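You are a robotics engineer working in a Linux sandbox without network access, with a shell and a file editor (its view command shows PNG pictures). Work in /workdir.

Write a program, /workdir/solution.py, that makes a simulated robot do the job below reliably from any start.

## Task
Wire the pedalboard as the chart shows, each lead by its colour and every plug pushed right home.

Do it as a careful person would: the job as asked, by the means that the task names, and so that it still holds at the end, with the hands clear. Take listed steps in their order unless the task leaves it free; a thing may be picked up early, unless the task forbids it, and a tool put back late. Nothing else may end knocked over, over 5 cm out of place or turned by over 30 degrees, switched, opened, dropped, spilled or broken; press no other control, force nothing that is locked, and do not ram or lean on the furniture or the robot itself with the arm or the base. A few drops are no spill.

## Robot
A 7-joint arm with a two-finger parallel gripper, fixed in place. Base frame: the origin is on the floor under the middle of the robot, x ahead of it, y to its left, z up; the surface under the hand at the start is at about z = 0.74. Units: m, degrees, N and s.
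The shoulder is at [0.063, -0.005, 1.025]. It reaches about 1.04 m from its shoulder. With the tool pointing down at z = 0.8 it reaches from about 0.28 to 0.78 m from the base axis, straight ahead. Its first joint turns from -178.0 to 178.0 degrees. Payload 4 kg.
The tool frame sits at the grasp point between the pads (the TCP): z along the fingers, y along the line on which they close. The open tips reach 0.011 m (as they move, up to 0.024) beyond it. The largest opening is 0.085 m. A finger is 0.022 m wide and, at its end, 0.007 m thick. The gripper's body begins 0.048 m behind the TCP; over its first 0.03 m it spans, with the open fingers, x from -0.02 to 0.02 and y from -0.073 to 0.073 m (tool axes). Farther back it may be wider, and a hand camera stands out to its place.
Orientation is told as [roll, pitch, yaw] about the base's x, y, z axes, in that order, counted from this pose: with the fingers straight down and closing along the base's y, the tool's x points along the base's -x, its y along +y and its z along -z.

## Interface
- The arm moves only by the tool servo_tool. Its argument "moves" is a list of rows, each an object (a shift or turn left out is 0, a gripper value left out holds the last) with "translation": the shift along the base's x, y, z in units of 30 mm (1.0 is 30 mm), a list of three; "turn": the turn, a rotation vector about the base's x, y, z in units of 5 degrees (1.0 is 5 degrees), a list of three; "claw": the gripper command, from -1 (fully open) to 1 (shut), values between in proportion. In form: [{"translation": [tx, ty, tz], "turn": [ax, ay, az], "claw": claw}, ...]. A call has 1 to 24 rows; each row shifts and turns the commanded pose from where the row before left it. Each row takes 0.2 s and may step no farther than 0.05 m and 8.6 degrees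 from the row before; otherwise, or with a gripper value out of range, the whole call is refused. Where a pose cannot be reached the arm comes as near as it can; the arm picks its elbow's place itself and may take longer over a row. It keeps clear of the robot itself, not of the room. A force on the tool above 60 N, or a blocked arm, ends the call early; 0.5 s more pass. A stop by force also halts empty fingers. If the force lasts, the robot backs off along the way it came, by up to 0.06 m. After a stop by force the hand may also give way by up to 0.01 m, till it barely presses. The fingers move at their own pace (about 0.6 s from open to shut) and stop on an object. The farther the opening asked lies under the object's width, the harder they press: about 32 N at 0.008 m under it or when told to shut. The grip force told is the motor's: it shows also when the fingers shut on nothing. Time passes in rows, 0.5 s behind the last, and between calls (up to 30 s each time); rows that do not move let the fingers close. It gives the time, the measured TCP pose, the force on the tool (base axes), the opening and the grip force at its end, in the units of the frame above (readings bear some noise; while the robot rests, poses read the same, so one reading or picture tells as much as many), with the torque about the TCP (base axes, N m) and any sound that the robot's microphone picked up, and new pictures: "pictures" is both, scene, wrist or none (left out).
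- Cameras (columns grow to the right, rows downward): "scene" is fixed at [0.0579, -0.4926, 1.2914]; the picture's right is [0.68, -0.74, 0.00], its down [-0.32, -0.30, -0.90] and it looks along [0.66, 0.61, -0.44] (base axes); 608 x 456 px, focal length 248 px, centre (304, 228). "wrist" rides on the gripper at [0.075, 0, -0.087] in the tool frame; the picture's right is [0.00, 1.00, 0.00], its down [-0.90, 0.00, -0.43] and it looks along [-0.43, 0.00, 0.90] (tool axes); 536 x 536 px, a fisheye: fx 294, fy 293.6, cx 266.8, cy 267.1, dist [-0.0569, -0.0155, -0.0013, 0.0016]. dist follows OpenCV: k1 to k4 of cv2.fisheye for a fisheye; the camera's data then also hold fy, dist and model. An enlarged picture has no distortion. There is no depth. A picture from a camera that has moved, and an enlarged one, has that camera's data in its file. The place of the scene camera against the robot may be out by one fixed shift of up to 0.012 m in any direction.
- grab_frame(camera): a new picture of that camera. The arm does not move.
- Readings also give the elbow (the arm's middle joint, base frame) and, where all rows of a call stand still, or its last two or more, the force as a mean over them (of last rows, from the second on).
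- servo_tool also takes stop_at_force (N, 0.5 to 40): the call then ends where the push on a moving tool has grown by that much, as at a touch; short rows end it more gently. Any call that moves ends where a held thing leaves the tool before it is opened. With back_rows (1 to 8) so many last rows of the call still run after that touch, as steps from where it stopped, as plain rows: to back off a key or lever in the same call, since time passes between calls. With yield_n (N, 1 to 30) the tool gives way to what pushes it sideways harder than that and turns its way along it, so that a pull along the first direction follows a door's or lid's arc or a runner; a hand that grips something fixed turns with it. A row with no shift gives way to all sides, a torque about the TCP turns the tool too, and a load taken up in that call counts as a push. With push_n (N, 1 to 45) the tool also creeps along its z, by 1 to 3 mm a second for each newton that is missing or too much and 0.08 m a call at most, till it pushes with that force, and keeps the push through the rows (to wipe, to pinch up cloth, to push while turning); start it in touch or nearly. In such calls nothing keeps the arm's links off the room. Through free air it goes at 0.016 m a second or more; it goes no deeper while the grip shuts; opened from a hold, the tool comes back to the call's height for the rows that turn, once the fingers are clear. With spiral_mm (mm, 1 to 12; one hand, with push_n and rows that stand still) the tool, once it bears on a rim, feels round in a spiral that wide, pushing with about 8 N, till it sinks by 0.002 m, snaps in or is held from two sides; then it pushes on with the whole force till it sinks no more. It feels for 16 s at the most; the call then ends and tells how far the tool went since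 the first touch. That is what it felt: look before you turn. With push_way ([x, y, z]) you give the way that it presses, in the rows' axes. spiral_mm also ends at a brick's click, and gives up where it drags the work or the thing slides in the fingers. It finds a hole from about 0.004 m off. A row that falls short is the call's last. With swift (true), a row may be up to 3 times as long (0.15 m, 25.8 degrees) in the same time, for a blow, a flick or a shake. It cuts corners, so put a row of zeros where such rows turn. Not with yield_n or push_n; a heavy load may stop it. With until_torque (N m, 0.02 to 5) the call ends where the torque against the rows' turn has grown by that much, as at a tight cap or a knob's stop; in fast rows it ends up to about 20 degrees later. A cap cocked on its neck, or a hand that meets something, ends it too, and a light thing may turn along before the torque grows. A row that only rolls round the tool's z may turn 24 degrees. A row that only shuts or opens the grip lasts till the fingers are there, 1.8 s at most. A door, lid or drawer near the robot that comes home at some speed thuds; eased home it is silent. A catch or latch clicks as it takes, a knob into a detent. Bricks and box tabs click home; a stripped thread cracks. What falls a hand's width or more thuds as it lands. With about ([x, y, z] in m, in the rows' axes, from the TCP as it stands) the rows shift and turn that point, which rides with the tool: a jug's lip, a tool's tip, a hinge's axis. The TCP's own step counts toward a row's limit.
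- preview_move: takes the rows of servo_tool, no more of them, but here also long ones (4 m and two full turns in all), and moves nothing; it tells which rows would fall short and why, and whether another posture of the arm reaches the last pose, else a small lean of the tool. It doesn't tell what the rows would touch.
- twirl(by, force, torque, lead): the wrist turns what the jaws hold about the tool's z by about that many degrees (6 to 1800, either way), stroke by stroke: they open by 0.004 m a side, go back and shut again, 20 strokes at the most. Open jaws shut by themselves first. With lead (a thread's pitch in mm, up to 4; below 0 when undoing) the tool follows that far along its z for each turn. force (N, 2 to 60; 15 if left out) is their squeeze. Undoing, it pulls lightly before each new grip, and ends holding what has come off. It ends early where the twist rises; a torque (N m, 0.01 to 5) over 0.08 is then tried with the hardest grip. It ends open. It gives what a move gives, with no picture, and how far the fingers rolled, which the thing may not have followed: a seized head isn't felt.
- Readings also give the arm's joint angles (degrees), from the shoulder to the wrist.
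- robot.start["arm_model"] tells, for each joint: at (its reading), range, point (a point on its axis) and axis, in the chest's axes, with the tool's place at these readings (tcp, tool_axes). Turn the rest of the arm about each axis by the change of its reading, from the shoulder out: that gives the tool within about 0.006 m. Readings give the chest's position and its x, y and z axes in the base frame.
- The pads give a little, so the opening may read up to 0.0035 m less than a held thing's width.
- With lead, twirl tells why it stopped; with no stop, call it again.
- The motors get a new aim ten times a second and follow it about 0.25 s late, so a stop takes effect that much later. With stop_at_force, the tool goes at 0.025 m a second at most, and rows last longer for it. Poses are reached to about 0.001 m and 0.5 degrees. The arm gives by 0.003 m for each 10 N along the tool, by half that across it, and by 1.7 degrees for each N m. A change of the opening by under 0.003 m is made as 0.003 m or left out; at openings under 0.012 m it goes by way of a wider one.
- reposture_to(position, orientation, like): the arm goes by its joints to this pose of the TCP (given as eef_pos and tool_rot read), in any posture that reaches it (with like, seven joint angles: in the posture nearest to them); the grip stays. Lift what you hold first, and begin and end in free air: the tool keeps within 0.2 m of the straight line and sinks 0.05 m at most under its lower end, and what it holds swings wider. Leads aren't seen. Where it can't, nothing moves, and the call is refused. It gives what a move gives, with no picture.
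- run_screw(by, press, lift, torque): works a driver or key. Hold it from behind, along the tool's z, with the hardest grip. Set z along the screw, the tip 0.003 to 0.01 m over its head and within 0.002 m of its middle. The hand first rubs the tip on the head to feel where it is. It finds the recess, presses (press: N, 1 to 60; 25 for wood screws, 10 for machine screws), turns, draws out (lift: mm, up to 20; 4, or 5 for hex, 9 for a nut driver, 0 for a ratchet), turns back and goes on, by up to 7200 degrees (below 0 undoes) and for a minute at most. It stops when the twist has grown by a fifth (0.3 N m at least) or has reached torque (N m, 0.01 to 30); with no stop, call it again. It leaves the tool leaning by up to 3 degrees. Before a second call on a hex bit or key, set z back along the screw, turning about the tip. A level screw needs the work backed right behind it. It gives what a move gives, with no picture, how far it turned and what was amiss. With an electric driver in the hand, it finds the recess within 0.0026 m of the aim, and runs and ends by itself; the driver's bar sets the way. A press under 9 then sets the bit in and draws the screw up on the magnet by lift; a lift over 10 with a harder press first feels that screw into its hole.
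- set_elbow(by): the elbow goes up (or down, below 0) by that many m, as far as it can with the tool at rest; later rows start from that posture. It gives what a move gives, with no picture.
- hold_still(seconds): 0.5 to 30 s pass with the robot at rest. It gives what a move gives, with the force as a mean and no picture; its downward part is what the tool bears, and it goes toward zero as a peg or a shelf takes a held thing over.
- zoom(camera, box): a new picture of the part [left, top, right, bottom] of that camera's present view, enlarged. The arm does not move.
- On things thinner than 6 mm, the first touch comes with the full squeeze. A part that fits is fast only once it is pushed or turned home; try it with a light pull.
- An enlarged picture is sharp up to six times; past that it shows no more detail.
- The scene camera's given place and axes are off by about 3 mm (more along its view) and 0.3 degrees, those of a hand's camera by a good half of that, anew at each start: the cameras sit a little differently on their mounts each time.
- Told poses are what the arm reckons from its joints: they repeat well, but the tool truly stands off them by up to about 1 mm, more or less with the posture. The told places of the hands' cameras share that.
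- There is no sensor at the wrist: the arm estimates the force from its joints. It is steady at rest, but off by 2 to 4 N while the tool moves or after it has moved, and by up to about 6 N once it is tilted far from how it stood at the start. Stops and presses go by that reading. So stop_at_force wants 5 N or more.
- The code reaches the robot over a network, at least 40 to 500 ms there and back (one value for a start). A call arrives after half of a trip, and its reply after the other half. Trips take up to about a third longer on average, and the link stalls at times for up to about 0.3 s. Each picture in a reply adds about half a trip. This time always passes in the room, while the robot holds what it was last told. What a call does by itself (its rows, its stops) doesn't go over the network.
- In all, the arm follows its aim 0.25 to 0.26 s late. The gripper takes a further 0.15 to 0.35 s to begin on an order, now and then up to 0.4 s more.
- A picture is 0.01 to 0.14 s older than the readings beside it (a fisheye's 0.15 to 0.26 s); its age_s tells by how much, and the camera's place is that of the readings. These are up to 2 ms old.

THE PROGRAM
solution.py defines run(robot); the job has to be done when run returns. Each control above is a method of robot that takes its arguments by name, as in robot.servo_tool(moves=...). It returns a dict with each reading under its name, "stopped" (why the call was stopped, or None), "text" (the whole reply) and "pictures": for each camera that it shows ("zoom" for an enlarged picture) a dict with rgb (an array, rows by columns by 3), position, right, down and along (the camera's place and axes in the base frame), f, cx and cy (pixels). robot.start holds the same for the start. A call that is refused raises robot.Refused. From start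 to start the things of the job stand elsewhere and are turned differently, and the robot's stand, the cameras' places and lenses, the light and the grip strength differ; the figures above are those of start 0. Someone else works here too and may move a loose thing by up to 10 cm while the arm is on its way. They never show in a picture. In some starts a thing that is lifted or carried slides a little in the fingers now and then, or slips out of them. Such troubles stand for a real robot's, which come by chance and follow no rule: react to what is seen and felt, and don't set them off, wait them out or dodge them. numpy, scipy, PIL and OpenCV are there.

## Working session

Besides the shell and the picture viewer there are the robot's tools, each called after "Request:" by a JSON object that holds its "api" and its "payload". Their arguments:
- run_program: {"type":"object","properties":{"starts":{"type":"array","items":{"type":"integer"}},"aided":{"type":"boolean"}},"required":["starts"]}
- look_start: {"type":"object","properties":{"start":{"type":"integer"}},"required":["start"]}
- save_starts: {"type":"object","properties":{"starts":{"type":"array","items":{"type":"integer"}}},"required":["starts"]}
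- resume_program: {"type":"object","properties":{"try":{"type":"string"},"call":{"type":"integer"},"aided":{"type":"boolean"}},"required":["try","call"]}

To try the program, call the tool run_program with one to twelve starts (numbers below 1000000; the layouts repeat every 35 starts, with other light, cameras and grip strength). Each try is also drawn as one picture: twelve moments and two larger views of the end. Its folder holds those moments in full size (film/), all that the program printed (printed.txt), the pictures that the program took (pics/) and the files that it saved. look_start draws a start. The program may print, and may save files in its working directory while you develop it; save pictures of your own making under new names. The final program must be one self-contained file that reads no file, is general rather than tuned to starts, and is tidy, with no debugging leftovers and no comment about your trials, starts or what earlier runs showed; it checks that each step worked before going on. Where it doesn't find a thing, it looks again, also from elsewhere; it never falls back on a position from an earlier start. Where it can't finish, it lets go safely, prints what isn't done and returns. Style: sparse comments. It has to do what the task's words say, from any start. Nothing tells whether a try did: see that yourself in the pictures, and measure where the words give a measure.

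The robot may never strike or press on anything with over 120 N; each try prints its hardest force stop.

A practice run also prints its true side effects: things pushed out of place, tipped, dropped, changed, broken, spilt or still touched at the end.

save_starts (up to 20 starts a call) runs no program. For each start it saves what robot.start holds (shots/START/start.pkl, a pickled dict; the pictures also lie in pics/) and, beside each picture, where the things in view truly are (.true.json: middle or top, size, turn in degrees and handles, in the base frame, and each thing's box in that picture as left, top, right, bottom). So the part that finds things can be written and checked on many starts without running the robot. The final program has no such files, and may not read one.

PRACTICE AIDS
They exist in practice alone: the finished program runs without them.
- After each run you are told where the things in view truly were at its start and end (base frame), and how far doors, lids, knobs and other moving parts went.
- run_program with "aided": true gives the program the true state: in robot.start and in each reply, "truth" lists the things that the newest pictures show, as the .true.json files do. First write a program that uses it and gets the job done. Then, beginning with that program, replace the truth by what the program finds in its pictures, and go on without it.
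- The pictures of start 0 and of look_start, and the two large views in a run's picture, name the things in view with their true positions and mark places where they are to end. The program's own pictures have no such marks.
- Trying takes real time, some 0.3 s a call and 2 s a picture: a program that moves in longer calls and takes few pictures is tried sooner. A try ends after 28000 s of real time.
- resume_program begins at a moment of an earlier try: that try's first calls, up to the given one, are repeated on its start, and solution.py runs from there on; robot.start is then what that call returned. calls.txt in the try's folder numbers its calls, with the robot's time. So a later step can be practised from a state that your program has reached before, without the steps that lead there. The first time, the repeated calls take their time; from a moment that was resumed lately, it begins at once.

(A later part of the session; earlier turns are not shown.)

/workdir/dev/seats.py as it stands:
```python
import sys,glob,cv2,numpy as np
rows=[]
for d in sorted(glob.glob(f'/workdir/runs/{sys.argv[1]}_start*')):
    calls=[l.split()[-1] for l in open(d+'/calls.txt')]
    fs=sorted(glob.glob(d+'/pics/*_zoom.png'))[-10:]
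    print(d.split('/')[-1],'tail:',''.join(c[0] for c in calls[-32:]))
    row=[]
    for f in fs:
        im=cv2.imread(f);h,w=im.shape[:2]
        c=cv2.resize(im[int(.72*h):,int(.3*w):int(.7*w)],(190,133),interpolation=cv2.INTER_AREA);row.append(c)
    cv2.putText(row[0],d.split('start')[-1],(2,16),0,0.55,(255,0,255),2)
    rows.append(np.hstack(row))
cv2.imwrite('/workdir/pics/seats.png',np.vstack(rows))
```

View /workdir/pics/seats.png

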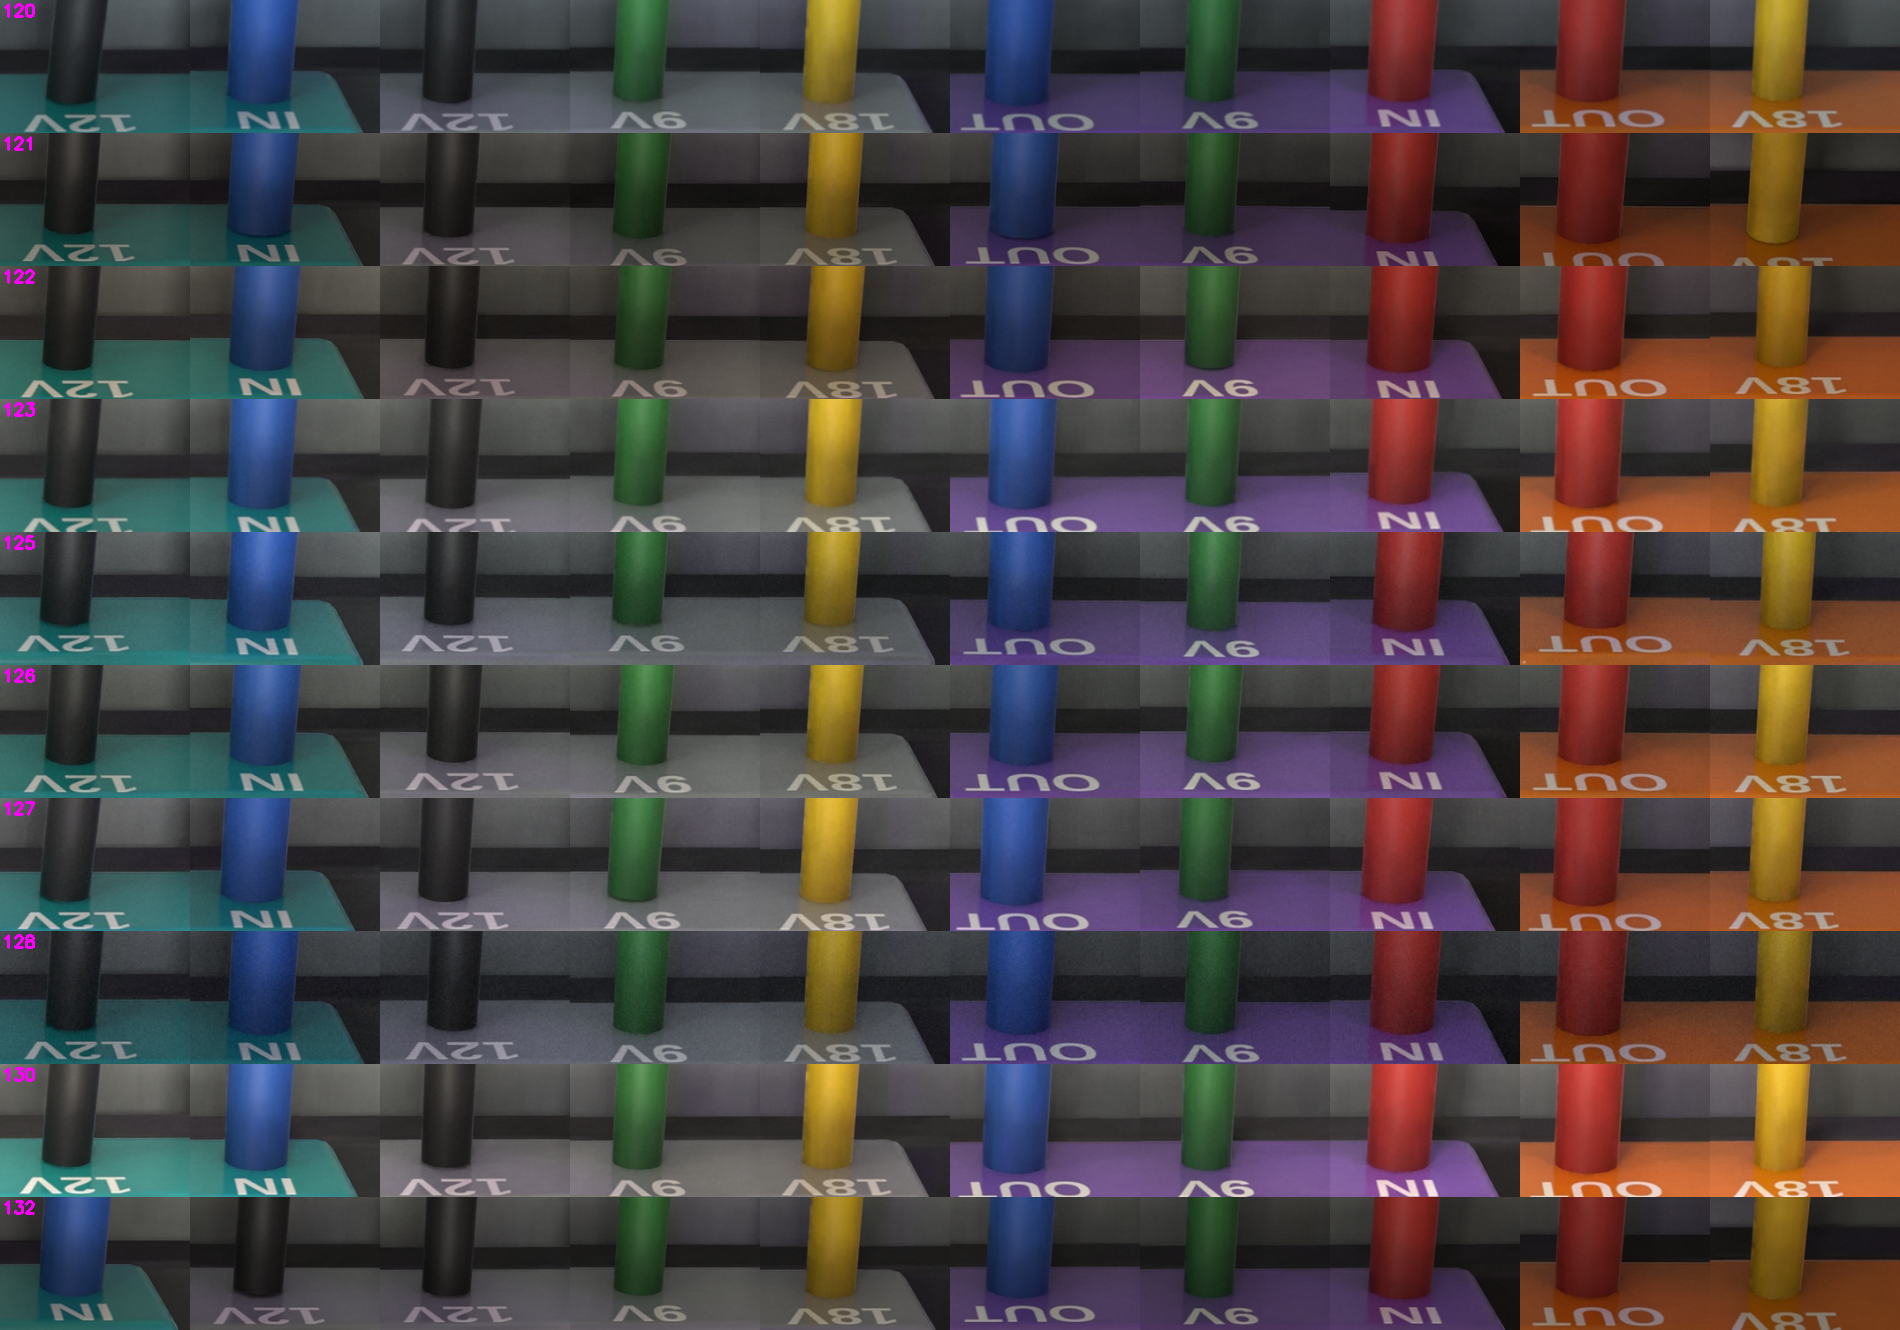

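Request:
{"api": "run_program", "payload": {"starts": [3501,3502,3504,3505,3507,3509,3512,3513,3516,3519,3527,3532]}}

```text
start 3501: the program ran to its end; ended at 684 s after 235 calls; force stops 0; side effects: none; picture: runs/028_start3501/film.png
truly, at the start (base frame, m): red patch lead middle [0.321, 0.281, 0.745]; red jack plug middle [0.329, 0.382, 0.747], turned -22.0 degrees; red jack plug middle [0.386, 0.356, 0.747], turned -23.0 degrees; blue patch lead middle [-0.013, 0.763, 0.743]; blue jack plug middle [0.082, 0.828, 0.747], turned -72.0 degrees; blue jack plug middle [0.102, 0.767, 0.747], turned -72.0 degrees; yellow power lead middle [0.335, 0.365, 0.742]; yellow power plug middle [0.363, 0.476, 0.745], turned -31.0 degrees; yellow power plug middle [0.418, 0.443, 0.745], turned -31.0 degrees; green power lead middle [0.424, 0.247, 0.743]; green power plug middle [0.501, 0.306, 0.745], turned -71.0 degrees; green power plug middle [0.522, 0.245, 0.745], turned -71.0 degrees; black power lead middle [0.172, 0.486, 0.743]; black power plug middle [0.165, 0.578, 0.745], turned -16.0 degrees; black power plug middle [0.227, 0.561, 0.745], turned -16.0 degrees
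truly, at the end (base frame, m): red patch lead middle [0.183, 0.624, 0.762]; red jack plug middle [0.272, 0.64, 0.777], turned -46.0 degrees; red jack plug middle [0.23, 0.682, 0.777], turned -44.0 degrees; blue patch lead middle [0.339, 0.45, 0.767]; blue jack plug middle [0.47, 0.442, 0.777], turned -45.0 degrees; blue jack plug middle [0.329, 0.583, 0.777], turned -45.0 degrees; yellow power lead middle [0.221, 0.563, 0.76]; yellow power plug middle [0.366, 0.536, 0.776], turned -45.0 degrees; yellow power plug middle [0.196, 0.706, 0.777], turned 135.0 degrees; green power lead middle [0.294, 0.508, 0.764]; green power plug middle [0.394, 0.508, 0.777], turned -46.0 degrees; green power plug middle [0.295, 0.606, 0.777], turned -45.0 degrees; black power lead middle [0.414, 0.397, 0.767]; black power plug middle [0.493, 0.409, 0.777], turned -45.0 degrees; black power plug middle [0.423, 0.479, 0.777], turned -45.0 degrees; wiring chart middle [0.465, 0.782, 0.873], turned -46.0 degrees
Trying again: the yellow plug is not where it was seen
All ten plugs are home.

start 3502: the program ran to its end; ended at 530 s after 191 calls; force stops 0; side effects: none; picture: runs/028_start3502/film.png
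truly, at the start (base frame, m): red patch lead middle [0.212, 0.31, 0.744]; red jack plug middle [0.252, 0.402, 0.747], turned -42.0 degrees; red jack plug middle [0.299, 0.359, 0.747], turned -42.0 degrees; blue patch lead middle [0.054, 0.633, 0.743]; blue jack plug middle [0.102, 0.737, 0.747], turned -41.0 degrees; blue jack plug middle [0.151, 0.695, 0.747], turned -41.0 degrees; yellow power lead middle [0.212, 0.479, 0.742]; yellow power plug middle [0.312, 0.536, 0.745], turned -75.0 degrees; yellow power plug middle [0.326, 0.475, 0.745], turned -78.0 degrees; green power lead middle [0.491, 0.233, 0.743]; green power plug middle [0.487, 0.331, 0.745], turned -16.0 degrees; green power plug middle [0.548, 0.313, 0.745], turned -16.0 degrees; black power lead middle [0.148, 0.548, 0.743]; black power plug middle [0.179, 0.636, 0.745], turned -37.0 degrees; black power plug middle [0.228, 0.596, 0.745], turned -41.0 degrees
truly, at the end (base frame, m): red patch lead middle [0.218, 0.587, 0.761]; red jack plug middle [0.307, 0.605, 0.777], turned -46.0 degrees; red jack plug middle [0.265, 0.647, 0.777], turned -45.0 degrees; blue patch lead middle [0.372, 0.415, 0.767]; blue jack plug middle [0.505, 0.407, 0.777], turned -45.0 degrees; blue jack plug middle [0.364, 0.548, 0.777], turned -44.0 degrees; yellow power lead middle [0.253, 0.522, 0.759]; yellow power plug middle [0.232, 0.67, 0.777], turned -45.0 degrees; yellow power plug middle [0.401, 0.5, 0.777], turned -45.0 degrees; green power lead middle [0.32, 0.466, 0.768]; green power plug middle [0.43, 0.472, 0.777], turned -45.0 degrees; green power plug middle [0.331, 0.571, 0.778], turned -45.0 degrees; black power lead middle [0.449, 0.353, 0.775]; black power plug middle [0.529, 0.373, 0.777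], turned -45.0 degrees; black power plug middle [0.458, 0.444, 0.777], turned -44.0 degrees; wiring chart middle [0.571, 0.685, 0.873], turned -48.0 degrees
All ten plugs are home.

start 3504: the program ran to its end; ended at 500 s after 207 calls; force stops 0; side effects: none; picture: runs/028_start3504/film.png
truly, at the start (base frame, m): red patch lead middle [0.32, 0.333, 0.744]; red jack plug middle [0.342, 0.431, 0.747], turned -32.0 degrees; red jack plug middle [0.397, 0.397, 0.747], turned -31.0 degrees; blue patch lead middle [0.003, 0.485, 0.742]; yellow power lead middle [0.212, 0.491, 0.743]; yellow power plug middle [0.265, 0.589, 0.745], turned -41.0 degrees; yellow power plug middle [0.313, 0.547, 0.745], turned -41.0 degrees; green power lead middle [0.479, 0.283, 0.743]; green power plug middle [0.56, 0.337, 0.745], turned -75.0 degrees; green power plug middle [0.577, 0.275, 0.745], turned -75.0 degrees; black power lead middle [0.167, 0.434, 0.743]; black power plug middle [0.212, 0.515, 0.745], turned -49.0 degrees; black power plug middle [0.254, 0.467, 0.745], turned -49.0 degrees; pick tin middle [0.595, 0.1, 0.749], turned -45.0 degrees; boxed pickup middle [0.687, 0.192, 0.75], turned 41.0 degrees; white parts box inner wall middle [0.718, 0.062, 0.741], turned to -0.0 degrees (shut 90.0, open 0.0)
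truly, at the end (base frame, m): red patch lead middle [0.182, 0.618, 0.766]; red jack plug middle [0.272, 0.64, 0.777], turned -46.0 degrees; red jack plug middle [0.23, 0.682, 0.777], turned -45.0 degrees; blue patch lead middle [0.338, 0.45, 0.767]; blue jack plug middle [0.47, 0.442, 0.777], turned -45.0 degrees; blue jack plug middle [0.329, 0.583, 0.777], turned -44.0 degrees; yellow power lead middle [0.217, 0.559, 0.756]; yellow power plug middle [0.196, 0.705, 0.777], turned -44.0 degrees; yellow power plug middle [0.366, 0.536, 0.777], turned -46.0 degrees; green power lead middle [0.293, 0.507, 0.765]; green power plug middle [0.394, 0.507, 0.777], turned -45.0 degrees; green power plug middle [0.295, 0.606, 0.778], turned -44.0 degrees; black power lead middle [0.419, 0.387, 0.762]; black power plug middle [0.493, 0.408, 0.778], turned -45.0 degrees; black power plug middle [0.423, 0.479, 0.777], turned -45.0 degrees; wiring chart middle [0.54, 0.72, 0.873], turned -44.0 degrees
truly, parts that move: white parts box inner wall turns from 90 (shut) to 0 (open) degrees: -0 at the start, -0 to -0 on the way, -0 at the end
All ten plugs are home.

start 3505: the program ran to its end; ended at 588 s after 203 calls; force stops 0; side effects: none; picture: runs/028_start3505/film.png
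truly, at the start (base frame, m): red patch lead middle [0.5, 0.257, 0.745]; red jack plug middle [0.491, 0.357, 0.747], turned -13.0 degrees; red jack plug middle [0.55, 0.343, 0.747], turned -12.0 degrees; blue patch lead middle [0.153, 0.506, 0.745]; blue jack plug middle [0.158, 0.62, 0.747], turned -17.0 degrees; blue jack plug middle [0.209, 0.604, 0.747], turned -16.0 degrees; yellow power lead middle [0.261, 0.485, 0.743]; yellow power plug middle [0.374, 0.533, 0.745], turned -76.0 degrees; yellow power plug middle [0.366, 0.465, 0.745], turned -81.0 degrees; green power lead middle [0.545, 0.242, 0.743]; green power plug middle [0.617, 0.307, 0.745], turned -67.0 degrees; green power plug middle [0.643, 0.248, 0.745], turned -67.0 degrees; black power lead middle [0.196, 0.484, 0.743]; black power plug middle [0.269, 0.538, 0.745], turned -72.0 degrees; black power plug middle [0.29, 0.481, 0.745], turned -75.0 degrees
truly, at the end (base frame, m): red patch lead middle [0.288, 0.585, 0.765]; red jack plug middle [0.378, 0.605, 0.777], turned -46.0 degrees; red jack plug middle [0.336, 0.647, 0.777], turned -45.0 degrees; blue patch lead middle [0.444, 0.416, 0.768]; blue jack plug middle [0.576, 0.407, 0.777], turned -46.0 degrees; blue jack plug middle [0.435, 0.548, 0.777], turned -44.0 degrees; yellow power lead middle [0.325, 0.521, 0.758]; yellow power plug middle [0.303, 0.67, 0.777], turned -44.0 degrees; yellow power plug middle [0.472, 0.5, 0.777], turned -45.0 degrees; green power lead middle [0.397, 0.468, 0.772]; green power plug middle [0.5, 0.472, 0.777], turned -45.0 degrees; green power plug middle [0.401, 0.571, 0.778], turned -46.0 degrees; black power lead middle [0.519, 0.351, 0.768]; black power plug middle [0.599, 0.373, 0.777], turned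 -45.0 degrees; black power plug middle [0.529, 0.444, 0.777], turned -45.0 degrees; wiring chart middle [0.58, 0.744, 0.873], turned -47.0 degrees
All ten plugs are home.

start 3507: the program ran to its end; ended at 574 s after 232 calls; force stops 0; side effects: none; picture: runs/028_start3507/film.png
truly, at the start (base frame, m): red patch lead middle [0.332, 0.259, 0.744]; red jack plug middle [0.324, 0.359, 0.747], turned -15.0 degrees; red jack plug middle [0.386, 0.343, 0.747], turned -15.0 degrees; blue patch lead middle [0.033, 0.436, 0.743]; blue jack plug middle [0.049, 0.55, 0.747], turned -24.0 degrees; blue jack plug middle [0.109, 0.522, 0.747], turned -25.0 degrees; yellow power lead middle [0.216, 0.328, 0.742]; yellow power plug middle [0.229, 0.442, 0.745], turned -22.0 degrees; yellow power plug middle [0.288, 0.418, 0.745], turned -22.0 degrees; green power lead middle [0.499, 0.195, 0.743]; green power plug middle [0.505, 0.292, 0.745], turned -22.0 degrees; green power plug middle [0.564, 0.268, 0.745], turned -22.0 degrees; black power lead middle [0.129, 0.51, 0.743]; black power plug middle [0.167, 0.595, 0.745], turned -44.0 degrees; black power plug middle [0.213, 0.551, 0.745], turned -44.0 degrees; wiring chart middle [0.478, 0.718, 0.873], turned -44.0 degrees
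truly, at the end (base frame, m): red patch lead middle [0.148, 0.586, 0.762]; red jack plug middle [0.237, 0.605, 0.777], turned -45.0 degrees; red jack plug middle [0.194, 0.647, 0.777], turned -45.0 degrees; blue patch lead middle [0.303, 0.417, 0.768]; blue jack plug middle [0.435, 0.407, 0.777], turned -46.0 degrees; blue jack plug middle [0.294, 0.548, 0.777], turned -44.0 degrees; yellow power lead middle [0.184, 0.52, 0.76]; yellow power plug middle [0.161, 0.67, 0.777], turned -44.0 degrees; yellow power plug middle [0.331, 0.5, 0.777], turned -45.0 degrees; green power lead middle [0.256, 0.468, 0.77]; green power plug middle [0.359, 0.472, 0.777], turned -45.0 degrees; green power plug middle [0.26, 0.571, 0.778], turned -46.0 degrees; black power lead middle [0.377, 0.356, 0.76]; black power plug middle [0.458, 0.373, 0.777], turned -45.0 degrees; black power plug middle [0.387, 0.444, 0.777], turned -45.0 degrees; wiring chart middle [0.478, 0.718, 0.873], turned -44.0 degrees
Trying again: the fingers did not close on the blue plug alone
All ten plugs are home.

start 3509: the program ran to its end; ended at 592 s after 208 calls; force stops 0; side effects: none; picture: runs/028_start3509/film.png
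truly, at the start (base frame, m): red patch lead middle [0.373, 0.329, 0.745]; red jack plug middle [0.45, 0.393, 0.747], turned -69.0 degrees; red jack plug middle [0.474, 0.335, 0.747], turned -68.0 degrees; blue patch lead middle [0.053, 0.607, 0.743]; blue jack plug middle [0.138, 0.684, 0.747], turned -64.0 degrees; blue jack plug middle [0.166, 0.626, 0.747], turned -64.0 degrees; yellow power lead middle [0.294, 0.337, 0.743]; yellow power plug middle [0.342, 0.443, 0.745], turned -38.0 degrees; yellow power plug middle [0.354, 0.415, 0.747], turned -8.0 degrees; green power lead middle [0.575, 0.201, 0.743]; green power plug middle [0.64, 0.274, 0.745], turned -61.0 degrees; green power plug middle [0.672, 0.218, 0.745], turned -61.0 degrees; black power lead middle [0.186, 0.499, 0.743]; black power plug middle [0.25, 0.567, 0.745], turned -64.0 degrees; black power plug middle [0.278, 0.509, 0.745], turned -64.0 degrees
truly, at the end (base frame, m): red patch lead middle [0.294, 0.518, 0.771]; red jack plug middle [0.343, 0.569, 0.777], turned -45.0 degrees; red jack plug middle [0.301, 0.611, 0.777], turned 136.0 degrees; blue patch lead middle [0.408, 0.38, 0.767]; blue jack plug middle [0.541, 0.371, 0.777], turned -45.0 degrees; blue jack plug middle [0.4, 0.512, 0.777], turned -45.0 degrees; yellow power lead middle [0.3, 0.501, 0.763]; yellow power plug middle [0.267, 0.634, 0.777], turned -43.0 degrees; yellow power plug middle [0.435, 0.466, 0.777], turned -49.0 degrees; green power lead middle [0.364, 0.437, 0.764]; green power plug middle [0.465, 0.437, 0.777], turned -45.0 degrees; green power plug middle [0.366, 0.535, 0.778], turned -45.0 degrees; black power lead middle [0.484, 0.321, 0.768]; black power plug middle [0.564, 0.338, 0.778],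 turned -46.0 degrees; black power plug middle [0.493, 0.408, 0.777], turned -45.0 degrees; wiring chart middle [0.566, 0.694, 0.873], turned -42.0 degrees
All ten plugs are home.

start 3512: the program ran to its end; ended at 561 s after 208 calls; force stops 0; side effects: none; picture: runs/028_start3512/film.png
truly, at the start (base frame, m): red patch lead middle [0.234, 0.273, 0.744]; red jack plug middle [0.275, 0.364, 0.747], turned -43.0 degrees; red jack plug middle [0.322, 0.32, 0.747], turned -43.0 degrees; blue patch lead middle [0.02, 0.471, 0.744]; blue jack plug middle [0.087, 0.564, 0.747], turned -52.0 degrees; blue jack plug middle [0.126, 0.514, 0.747], turned -52.0 degrees; yellow power lead middle [0.255, 0.378, 0.742]; yellow power plug middle [0.325, 0.469, 0.745], turned -54.0 degrees; yellow power plug middle [0.363, 0.417, 0.745], turned -54.0 degrees; green power lead middle [0.423, 0.121, 0.743]; green power plug middle [0.485, 0.196, 0.745], turned -59.0 degrees; green power plug middle [0.519, 0.141, 0.745], turned -59.0 degrees; black power lead middle [0.127, 0.495, 0.743]; black power plug middle [0.207, 0.541, 0.745], turned -80.0 degrees; black power plug middle [0.218, 0.478, 0.745], turned -80.0 degrees
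truly, at the end (base frame, m): red patch lead middle [0.218, 0.516, 0.762]; red jack plug middle [0.307, 0.534, 0.777], turned -46.0 degrees; red jack plug middle [0.265, 0.576, 0.777], turned -45.0 degrees; blue patch lead middle [0.373, 0.345, 0.767]; blue jack plug middle [0.505, 0.336, 0.777], turned -46.0 degrees; blue jack plug middle [0.364, 0.477, 0.777], turned -44.0 degrees; yellow power lead middle [0.253, 0.451, 0.761]; yellow power plug middle [0.232, 0.599, 0.777], turned -45.0 degrees; yellow power plug middle [0.401, 0.43, 0.778], turned -45.0 degrees; green power lead middle [0.326, 0.397, 0.772]; green power plug middle [0.43, 0.401, 0.777], turned -45.0 degrees; green power plug middle [0.331, 0.5, 0.777], turned -46.0 degrees; black power lead middle [0.449, 0.281, 0.768]; black power plug middle [0.529, 0.302, 0.777], turned -45.0 degrees; black power plug middle [0.458, 0.373, 0.777], turned -45.0 degrees; wiring chart middle [0.587, 0.611, 0.873], turned -45.0 degrees
All ten plugs are home.

start 3513: the program ran to its end; ended at 521 s after 193 calls; force stops 0; side effects: none; picture: runs/028_start3513/film.png
truly, at the start (base frame, m): red patch lead middle [0.402, 0.228, 0.744]; red jack plug middle [0.456, 0.313, 0.747], turned -51.0 degrees; red jack plug middle [0.496, 0.263, 0.747], turned -51.0 degrees; blue patch lead middle [0.026, 0.553, 0.743]; blue jack plug middle [0.078, 0.655, 0.747], turned -43.0 degrees; blue jack plug middle [0.125, 0.611, 0.747], turned -43.0 degrees; yellow power lead middle [0.297, 0.285, 0.742]; yellow power plug middle [0.296, 0.399, 0.745], turned -16.0 degrees; yellow power plug middle [0.358, 0.382, 0.745], turned -16.0 degrees; green power lead middle [0.555, 0.122, 0.743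]; green power plug middle [0.568, 0.218, 0.745], turned -27.0 degrees; green power plug middle [0.625, 0.189, 0.745], turned -27.0 degrees; black power lead middle [0.178, 0.458, 0.743]; black power plug middle [0.213, 0.545, 0.745], turned -42.0 degrees; black power plug middle [0.261, 0.502, 0.745], turned -42.0 degrees
truly, at the end (base frame, m): red patch lead middle [0.218, 0.515, 0.762]; red jack plug middle [0.307, 0.534, 0.777], turned -45.0 degrees; red jack plug middle [0.265, 0.576, 0.777], turned -45.0 degrees; blue patch lead middle [0.373, 0.344, 0.768]; blue jack plug middle [0.505, 0.336, 0.777], turned -45.0 degrees; blue jack plug middle [0.364, 0.477, 0.777], turned -44.0 degrees; yellow power lead middle [0.253, 0.451, 0.759]; yellow power plug middle [0.232, 0.599, 0.777], turned -45.0 degrees; yellow power plug middle [0.401, 0.43, 0.777], turned -45.0 degrees; green power lead middle [0.33, 0.402, 0.764]; green power plug middle [0.43, 0.401, 0.777], turned -45.0 degrees; green power plug middle [0.331, 0.5, 0.778], turned -45.0 degrees; black power lead middle [0.45, 0.283, 0.762]; black power plug middle [0.529, 0.302, 0.778], turned -45.0 degrees; black power plug middle [0.458, 0.373, 0.777], turned -45.0 degrees; wiring chart middle [0.499, 0.681, 0.873], turned -43.0 degrees
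All ten plugs are home.

start 3516: the program ran to its end; ended at 454 s after 176 calls; force stops 0; side effects: none; picture: runs/028_start3516/film.png
truly, at the start (base frame, m): red patch lead middle [0.288, 0.363, 0.744]; red jack plug middle [0.333, 0.453, 0.747], turned -46.0 degrees; red jack plug middle [0.378, 0.407, 0.747], turned -45.0 degrees; blue patch lead middle [-0.006, 0.605, 0.745]; blue jack plug middle [0.028, 0.717, 0.747], turned -32.0 degrees; blue jack plug middle [0.082, 0.677, 0.747], turned -34.0 degrees; yellow power lead middle [0.184, 0.466, 0.742]; yellow power plug middle [0.259, 0.553, 0.745], turned -57.0 degrees; yellow power plug middle [0.294, 0.499, 0.745], turned -57.0 degrees; green power lead middle [0.543, 0.209, 0.743]; green power plug middle [0.528, 0.305, 0.745], turned -10.0 degrees; green power plug middle [0.591, 0.294, 0.745], turned -10.0 degrees; black power lead middle [0.081, 0.601, 0.743]; black power plug middle [0.142, 0.668, 0.745], turned -65.0 degrees; black power plug middle [0.176, 0.613, 0.745], turned -63.0 degrees; pick tin middle [0.595, 0.1, 0.749], turned -45.0 degrees
truly, at the end (base frame, m): red patch lead middle [0.183, 0.621, 0.762]; red jack plug middle [0.272, 0.64, 0.777], turned -46.0 degrees; red jack plug middle [0.23, 0.682, 0.777], turned -45.0 degrees; blue patch lead middle [0.337, 0.45, 0.767]; blue jack plug middle [0.47, 0.442, 0.777], turned -45.0 degrees; blue jack plug middle [0.329, 0.583, 0.777], turned -44.0 degrees; yellow power lead middle [0.217, 0.558, 0.76]; yellow power plug middle [0.196, 0.705, 0.777], turned -45.0 degrees; yellow power plug middle [0.366, 0.536, 0.778], turned -45.0 degrees; green power lead middle [0.293, 0.508, 0.764];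 green power plug middle [0.394, 0.507, 0.777], turned -45.0 degrees; green power plug middle [0.295, 0.606, 0.778], turned -45.0 degrees; black power lead middle [0.416, 0.389, 0.761]; black power plug middle [0.493, 0.408, 0.777], turned -45.0 degrees; black power plug middle [0.423, 0.479, 0.777], turned -45.0 degrees; wiring chart middle [0.497, 0.757, 0.873], turned -44.0 degrees
All ten plugs are home.

start 3519: the program ran to its end; ended at 531 s after 201 calls; force stops 0; side effects: none; picture: runs/028_start3519/film.png
truly, at the start (base frame, m): red patch lead middle [0.256, 0.276, 0.744]; red jack plug middle [0.26, 0.377, 0.747], turned -21.0 degrees; red jack plug middle [0.32, 0.353, 0.747], turned -21.0 degrees; blue patch lead middle [-0.005, 0.644, 0.743]; blue jack plug middle [0.016, 0.757, 0.747], turned -27.0 degrees; blue jack plug middle [0.073, 0.728, 0.747], turned -27.0 degrees; yellow power lead middle [0.14, 0.456, 0.743]; yellow power plug middle [0.221, 0.536, 0.745], turned -61.0 degrees; yellow power plug middle [0.253, 0.481, 0.745], turned -62.0 degrees; green power lead middle [0.379, 0.197, 0.743]; green power plug middle [0.418, 0.286, 0.745], turned -42.0 degrees; green power plug middle [0.465, 0.243, 0.745], turned -42.0 degrees; black power lead middle [0.107, 0.407, 0.743]; black power plug middle [0.118, 0.499, 0.746], turned -27.0 degrees; black power plug middle [0.175, 0.471, 0.746], turned -28.0 degrees
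truly, at the end (base frame, m): red patch lead middle [0.147, 0.585, 0.764]; red jack plug middle [0.237, 0.605, 0.777], turned -46.0 degrees; red jack plug middle [0.195, 0.647, 0.777], turned -45.0 degrees; blue patch lead middle [0.302, 0.415, 0.767]; blue jack plug middle [0.435, 0.407, 0.777], turned -45.0 degrees; blue jack plug middle [0.294, 0.548, 0.777], turned -45.0 degrees; yellow power lead middle [0.192, 0.518, 0.755]; yellow power plug middle [0.161, 0.67, 0.777], turned -45.0 degrees; yellow power plug middle [0.33, 0.5, 0.778], turned -46.0 degrees; green power lead middle [0.258, 0.473, 0.764]; green power plug middle [0.359, 0.472, 0.777], turned -45.0 degrees; green power plug middle [0.26, 0.571, 0.778], turned -45.0 degrees; black power lead middle [0.362, 0.377, 0.768]; black power plug middle [0.457, 0.374, 0.777], turned -48.0 degrees; black power plug middle [0.387, 0.444, 0.777], turned -45.0 degrees; wiring chart middle [0.434, 0.731, 0.873], turned -45.0 degrees
All ten plugs are home.

start 3527: the program ran to its end; ended at 596 s after 244 calls; force stops 0; side effects: none; picture: runs/028_start3527/film.png
truly, at the start (base frame, m): red patch lead middle [0.21, 0.354, 0.745]; red jack plug middle [0.254, 0.444, 0.747], turned -44.0 degrees; red jack plug middle [0.3, 0.399, 0.747], turned -45.0 degrees; blue patch lead middle [0.007, 0.666, 0.743]; blue jack plug middle [0.056, 0.77, 0.747], turned -42.0 degrees; blue jack plug middle [0.104, 0.728, 0.747], turned -42.0 degrees; yellow power lead middle [0.285, 0.398, 0.742]; yellow power plug middle [0.35, 0.492, 0.745], turned -51.0 degrees; yellow power plug middle [0.391, 0.442, 0.745], turned -51.0 degrees; green power lead middle [0.383, 0.319, 0.743];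 green power plug middle [0.413, 0.411, 0.745], turned -37.0 degrees; green power plug middle [0.464, 0.373, 0.745], turned -37.0 degrees; black power lead middle [0.092, 0.532, 0.743]; black power plug middle [0.166, 0.59, 0.745], turned -72.0 degrees; black power plug middle [0.185, 0.529, 0.745], turned -72.0 degrees
truly, at the end (base frame, m): red patch lead middle [0.184, 0.627, 0.761]; red jack plug middle [0.272, 0.64, 0.777], turned -46.0 degrees; red jack plug middle [0.23, 0.682, 0.777], turned -45.0 degrees; blue patch lead middle [0.337, 0.45, 0.767]; blue jack plug middle [0.47, 0.442, 0.777], turned -45.0 degrees; blue jack plug middle [0.329, 0.583, 0.777], turned -44.0 degrees; yellow power lead middle [0.218, 0.562, 0.766]; yellow power plug middle [0.366, 0.536, 0.777], turned -45.0 degrees; yellow power plug middle [0.196, 0.705, 0.778], turned -45.0 degrees; green power lead middle [0.293, 0.508, 0.765]; green power plug middle [0.394, 0.508, 0.777], turned -45.0 degrees; green power plug middle [0.295, 0.606, 0.777], turned -45.0 degrees; black power lead middle [0.409, 0.391, 0.767]; black power plug middle [0.493, 0.409, 0.777], turned -46.0 degrees; black power plug middle [0.422, 0.479, 0.776], turned -45.0 degrees; wiring chart middle [0.591, 0.668, 0.873], turned -43.0 degrees
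Trying again: the fingers did not close on the green plug alone
Trying again: the fingers did not close on the green plug alone
All ten plugs are home.

start 3532: the program ran to its end; ended at 562 s after 202 calls; force stops 0; side effects: none; picture: runs/028_start3532/film.png
truly, at the start (base frame, m): red patch lead middle [0.215, 0.351, 0.744]; red jack plug middle [0.236, 0.449, 0.747], turned -31.0 degrees; red jack plug middle [0.291, 0.416, 0.747], turned -31.0 degrees; blue patch lead middle [0.017, 0.683, 0.743]; blue jack plug middle [0.061, 0.79, 0.747], turned -39.0 degrees; blue jack plug middle [0.111, 0.75, 0.747], turned -39.0 degrees; yellow power lead middle [0.292, 0.416, 0.742]; yellow power plug middle [0.347, 0.518, 0.745], turned -44.0 degrees; yellow power plug middle [0.393, 0.473, 0.745], turned -44.0 degrees; green power lead middle [0.392, 0.315, 0.743]; green power plug middle [0.427, 0.406, 0.745], turned -40.0 degrees; green power plug middle [0.476, 0.365, 0.745], turned -40.0 degrees; black power lead middle [0.142, 0.559, 0.743]; black power plug middle [0.205, 0.627, 0.745], turned -63.0 degrees; black power plug middle [0.234, 0.57, 0.745], turned -63.0 degrees; pick tin middle [0.595, 0.1, 0.749], turned -45.0 degrees
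truly, at the end (base frame, m): red patch lead middle [0.183, 0.626, 0.762]; red jack plug middle [0.272, 0.64, 0.777], turned -46.0 degrees; red jack plug middle [0.23, 0.682, 0.777], turned -44.0 degrees; blue patch lead middle [0.337, 0.45, 0.767]; blue jack plug middle [0.47, 0.442, 0.777], turned -45.0 degrees; blue jack plug middle [0.329, 0.583, 0.777], turned -45.0 degrees; yellow power lead middle [0.217, 0.557, 0.759]; yellow power plug middle [0.196, 0.705, 0.777], turned -45.0 degrees; yellow power plug middle [0.366, 0.536, 0.778], turned -46.0 degrees; green power lead middle [0.332, 0.494, 0.777]; green power plug middle [0.394, 0.507, 0.777], turned -45.0 degrees; green power plug middle [0.296, 0.606, 0.777], turned -43.0 degrees; black power lead middle [0.4, 0.413, 0.77]; black power plug middle [0.493, 0.409, 0.777], turned -46.0 degrees; black power plug middle [0.423, 0.479, 0.777], turned -44.0 degrees; wiring chart middle [0.495, 0.738, 0.873], turned -44.0 degrees
All ten plugs are home.
```

```bash
cd /workdir/dev && md5sum ../solution.py final_a.py && python3 seats.py 028; ls -la /workdir/pics/seats.png
```

```text
ed0abb6c42b46da1d7151eb73c0f26a7  ../solution.py
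ed0abb6c42b46da1d7151eb73c0f26a7  final_a.py
028_start3501 tail: zssssszssssszszszszszszszszszszs
028_start3502 tail: zssssszssssszszszszszszszszszszs
028_start3504 tail: zssssszssssszszszszszszszszszszs
028_start3505 tail: sssszssssssszszszszszszszszszszs
028_start3507 tail: zssssszssssszszszszszszszszszszs
028_start3509 tail: sssszszszssssssszszszszszszszszs
028_start3512 tail: zssssszssssszszszszszszszszszszs
028_start3513 tail: zssssszssssszszszszszszszszszszs
028_start3516 tail: zssssszssssszszszszszszszszszszs
028_start3519 tail: zssssszssssszszszszszszszszszszs
028_start3527 tail: zssssszssssszszszszszszszszszszs
028_start3532 tail: sssszssssssszszszszszszszszszszs
-rw-r--r-- 1 agent agent 3466822 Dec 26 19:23 /workdir/pics/seats.png
```

View /workdir/pics/seats.png

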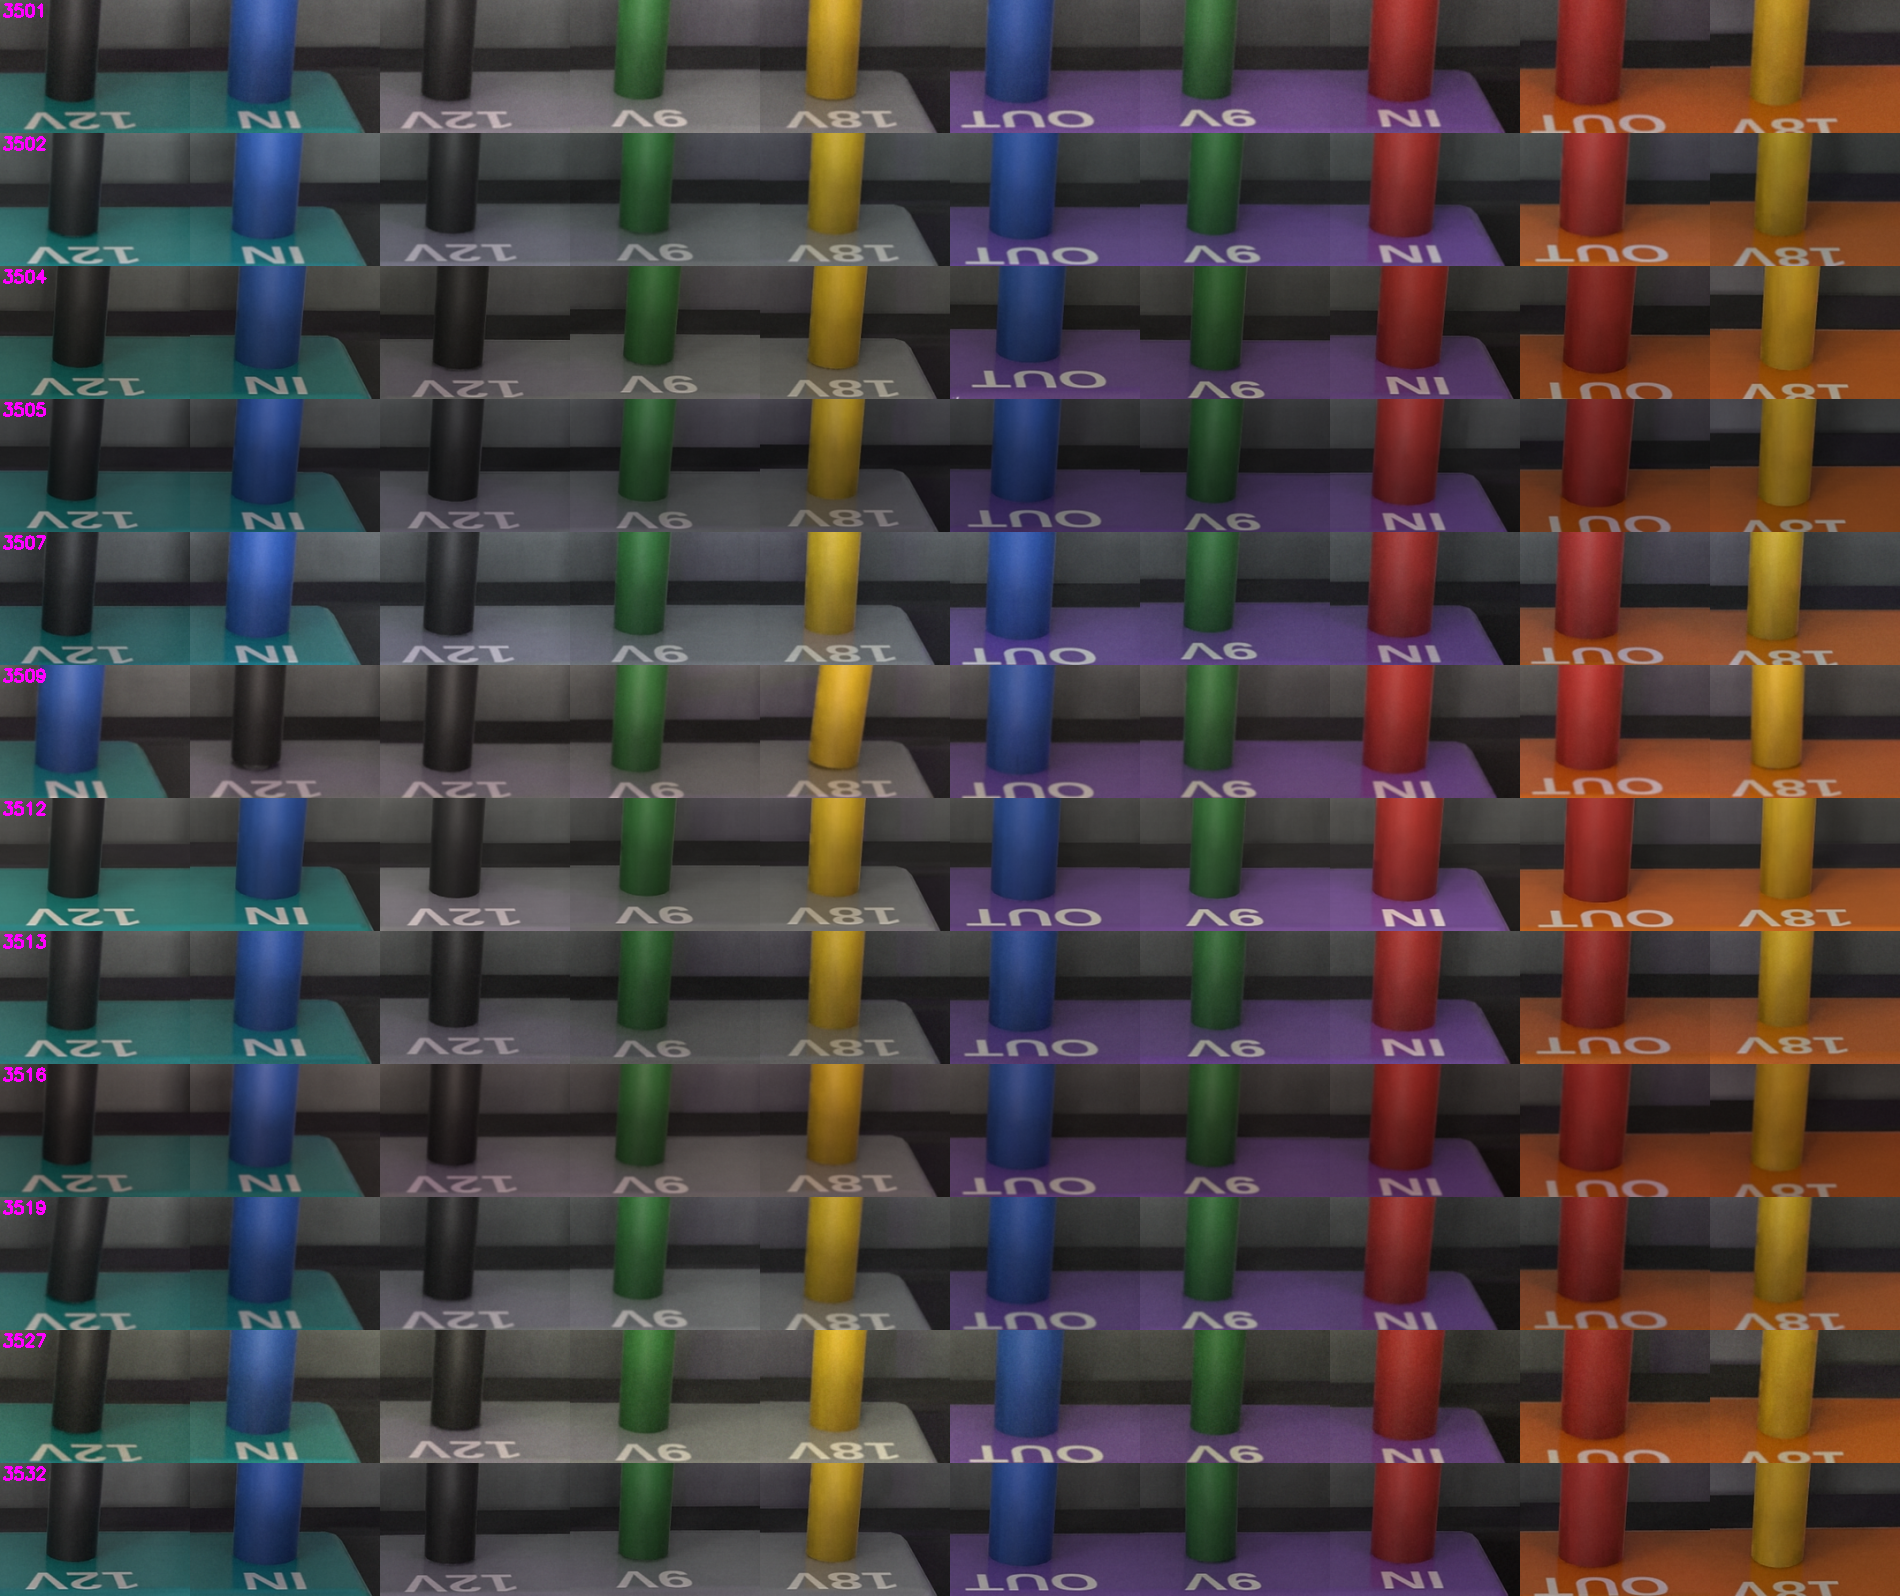

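```bash
cd /workdir && cat dev/seats.py; ls; ls -d */028* 2>/dev/null | head -20
```

```text
import sys,glob,cv2,numpy as np
rows=[]
for d in sorted(glob.glob(f'/workdir/runs/{sys.argv[1]}_start*')):
    calls=[l.split()[-1] for l in open(d+'/calls.txt')]
    fs=sorted(glob.glob(d+'/pics/*_zoom.png'))[-10:]
    print(d.split('/')[-1],'tail:',''.join(c[0] for c in calls[-32:]))
    row=[]
    for f in fs:
        im=cv2.imread(f);h,w=im.shape[:2]
        c=cv2.resize(im[int(.72*h):,int(.3*w):int(.7*w)],(190,133),interpolation=cv2.INTER_AREA);row.append(c)
    cv2.putText(row[0],d.split('start')[-1],(2,16),0,0.55,(255,0,255),2)
    rows.append(np.hstack(row))
cv2.imwrite('/workdir/pics/seats.png',np.vstack(rows))
dev
dev_bak_014
dev_bak_022
pics
runs
shots
solution.py
start0
runs/028_start3501
runs/028_start3502
runs/028_start3504
runs/028_start3505
runs/028_start3507
runs/028_start3509
runs/028_start3512
runs/028_start3513
runs/028_start3516
runs/028_start3519
runs/028_start3527
runs/028_start3532
```

```bash
cd /workdir/runs/028_start3509 && cat printed.txt | tail -30; ls; tail -45 calls.txt; ls pics | tail -16
```

```text
All ten plugs are home.
calls.txt
film
film.png
pics
printed.txt
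solution.py
164 500.9 s servo_tool
165 502.6 s servo_tool
166 504.9 s servo_tool
167 505.4 s grab_frame
168 508.9 s servo_tool
169 509.4 s zoom
170 512.7 s servo_tool
171 514.6 s servo_tool
172 516.2 s servo_tool
173 536.2 s servo_tool
174 540.7 s servo_tool
175 541.1 s zoom
176 543.7 s servo_tool
177 548.5 s servo_tool
178 550.1 s servo_tool
179 551.8 s servo_tool
180 553.5 s servo_tool
181 553.9 s zoom
182 555.6 s servo_tool
183 556.0 s zoom
184 557.9 s servo_tool
185 558.3 s zoom
186 561.2 s servo_tool
187 563.1 s servo_tool
188 564.9 s servo_tool
189 568.0 s servo_tool
190 570.0 s servo_tool
191 571.8 s servo_tool
192 573.4 s servo_tool
193 573.8 s zoom
194 575.5 s servo_tool
195 575.9 s zoom
196 577.5 s servo_tool
197 578.0 s zoom
198 579.8 s servo_tool
199 580.3 s zoom
200 582.0 s servo_tool
201 582.5 s zoom
202 584.3 s servo_tool
203 584.7 s zoom
204 586.6 s servo_tool
205 587.0 s zoom
206 588.8 s servo_tool
207 589.3 s zoom
208 591.7 s servo_tool
228_zoom.json
228_zoom.png
230_zoom.json
230_zoom.png
232_zoom.json
232_zoom.png
234_zoom.json
234_zoom.png
236_zoom.json
236_zoom.png
238_zoom.json
238_zoom.png
240_zoom.json
240_zoom.png
242_zoom.json
242_zoom.png
```

```bash
cd /workdir && grep -n "def " solution.py | tail -50
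```

```text
747:    def grip(self, opening):
750:    def flip_wrist(self, pose):
767:    def view(self, picture):
772:    def look(self):
775:    def zoom(self, points):
805:def socket_place(name):
809:def look_down(arm, x, y, distance=SURVEY, yaw=0, opening=None):
815:def calibrate(arm):
826:def find_sockets(arm):
841:def find_board(arm):
858:def read_chart(arm):
883:    def of(cls, plug, pose):
886:    def plug(self, pose):
891:def grasps(arm, filled, point, yaw, radius, pitch=0, floor=TABLE):
903:def collides(pose, filled):
911:def come_down(arm, pose, radius):
918:def rise(arm, opening):
927:def lay_down(arm):
935:def aim(arm, held, tip, spare=0.0):
942:def standoff(arm, held, socket):
952:def carry(arm, held, end, other_end):
966:def hoist(arm, held, side):
975:def sight(arm, held, socket):
996:def finger_room(pose, held):
1002:def plug_in(arm, held, socket):
1021:def best_pinch(arm, filled, table, colour, line, radii, wanted):
1033:def clear_place(arm, filled, table, colour, start, overhang, anchor, tried):
1063:    def __init__(self, arm, chart):
1071:    def forget_troubles(self):
1074:    def wired(self, colour):
1077:    def loose(self, table, colour):
1084:    def survey(self, y):
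1088:    def find(self, colour, count):
1107:    def examine(self, plug):
1124:    def pick(self, plug, table, socket):
1146:    def tow(self, plug, anchor):
1180:    def lay_anew(self, socket):
1193:    def step(self, colour):
1227:    def give_way(self, colour, table):
1237:    def seat(self, held, socket):
1244:    def take(self, plug, socket):
1255:    def unplug(self, plug, socket):
1262:    def push_back(self, plug, socket):
1267:    def view_socket(self, socket):
1278:    def inspect(self, socket):
1292:    def let_go(self):
1301:    def attempt(self, action, *arguments):
1313:    def check(self, sockets):
1320:    def wire(self):
1337:def run(robot):
```

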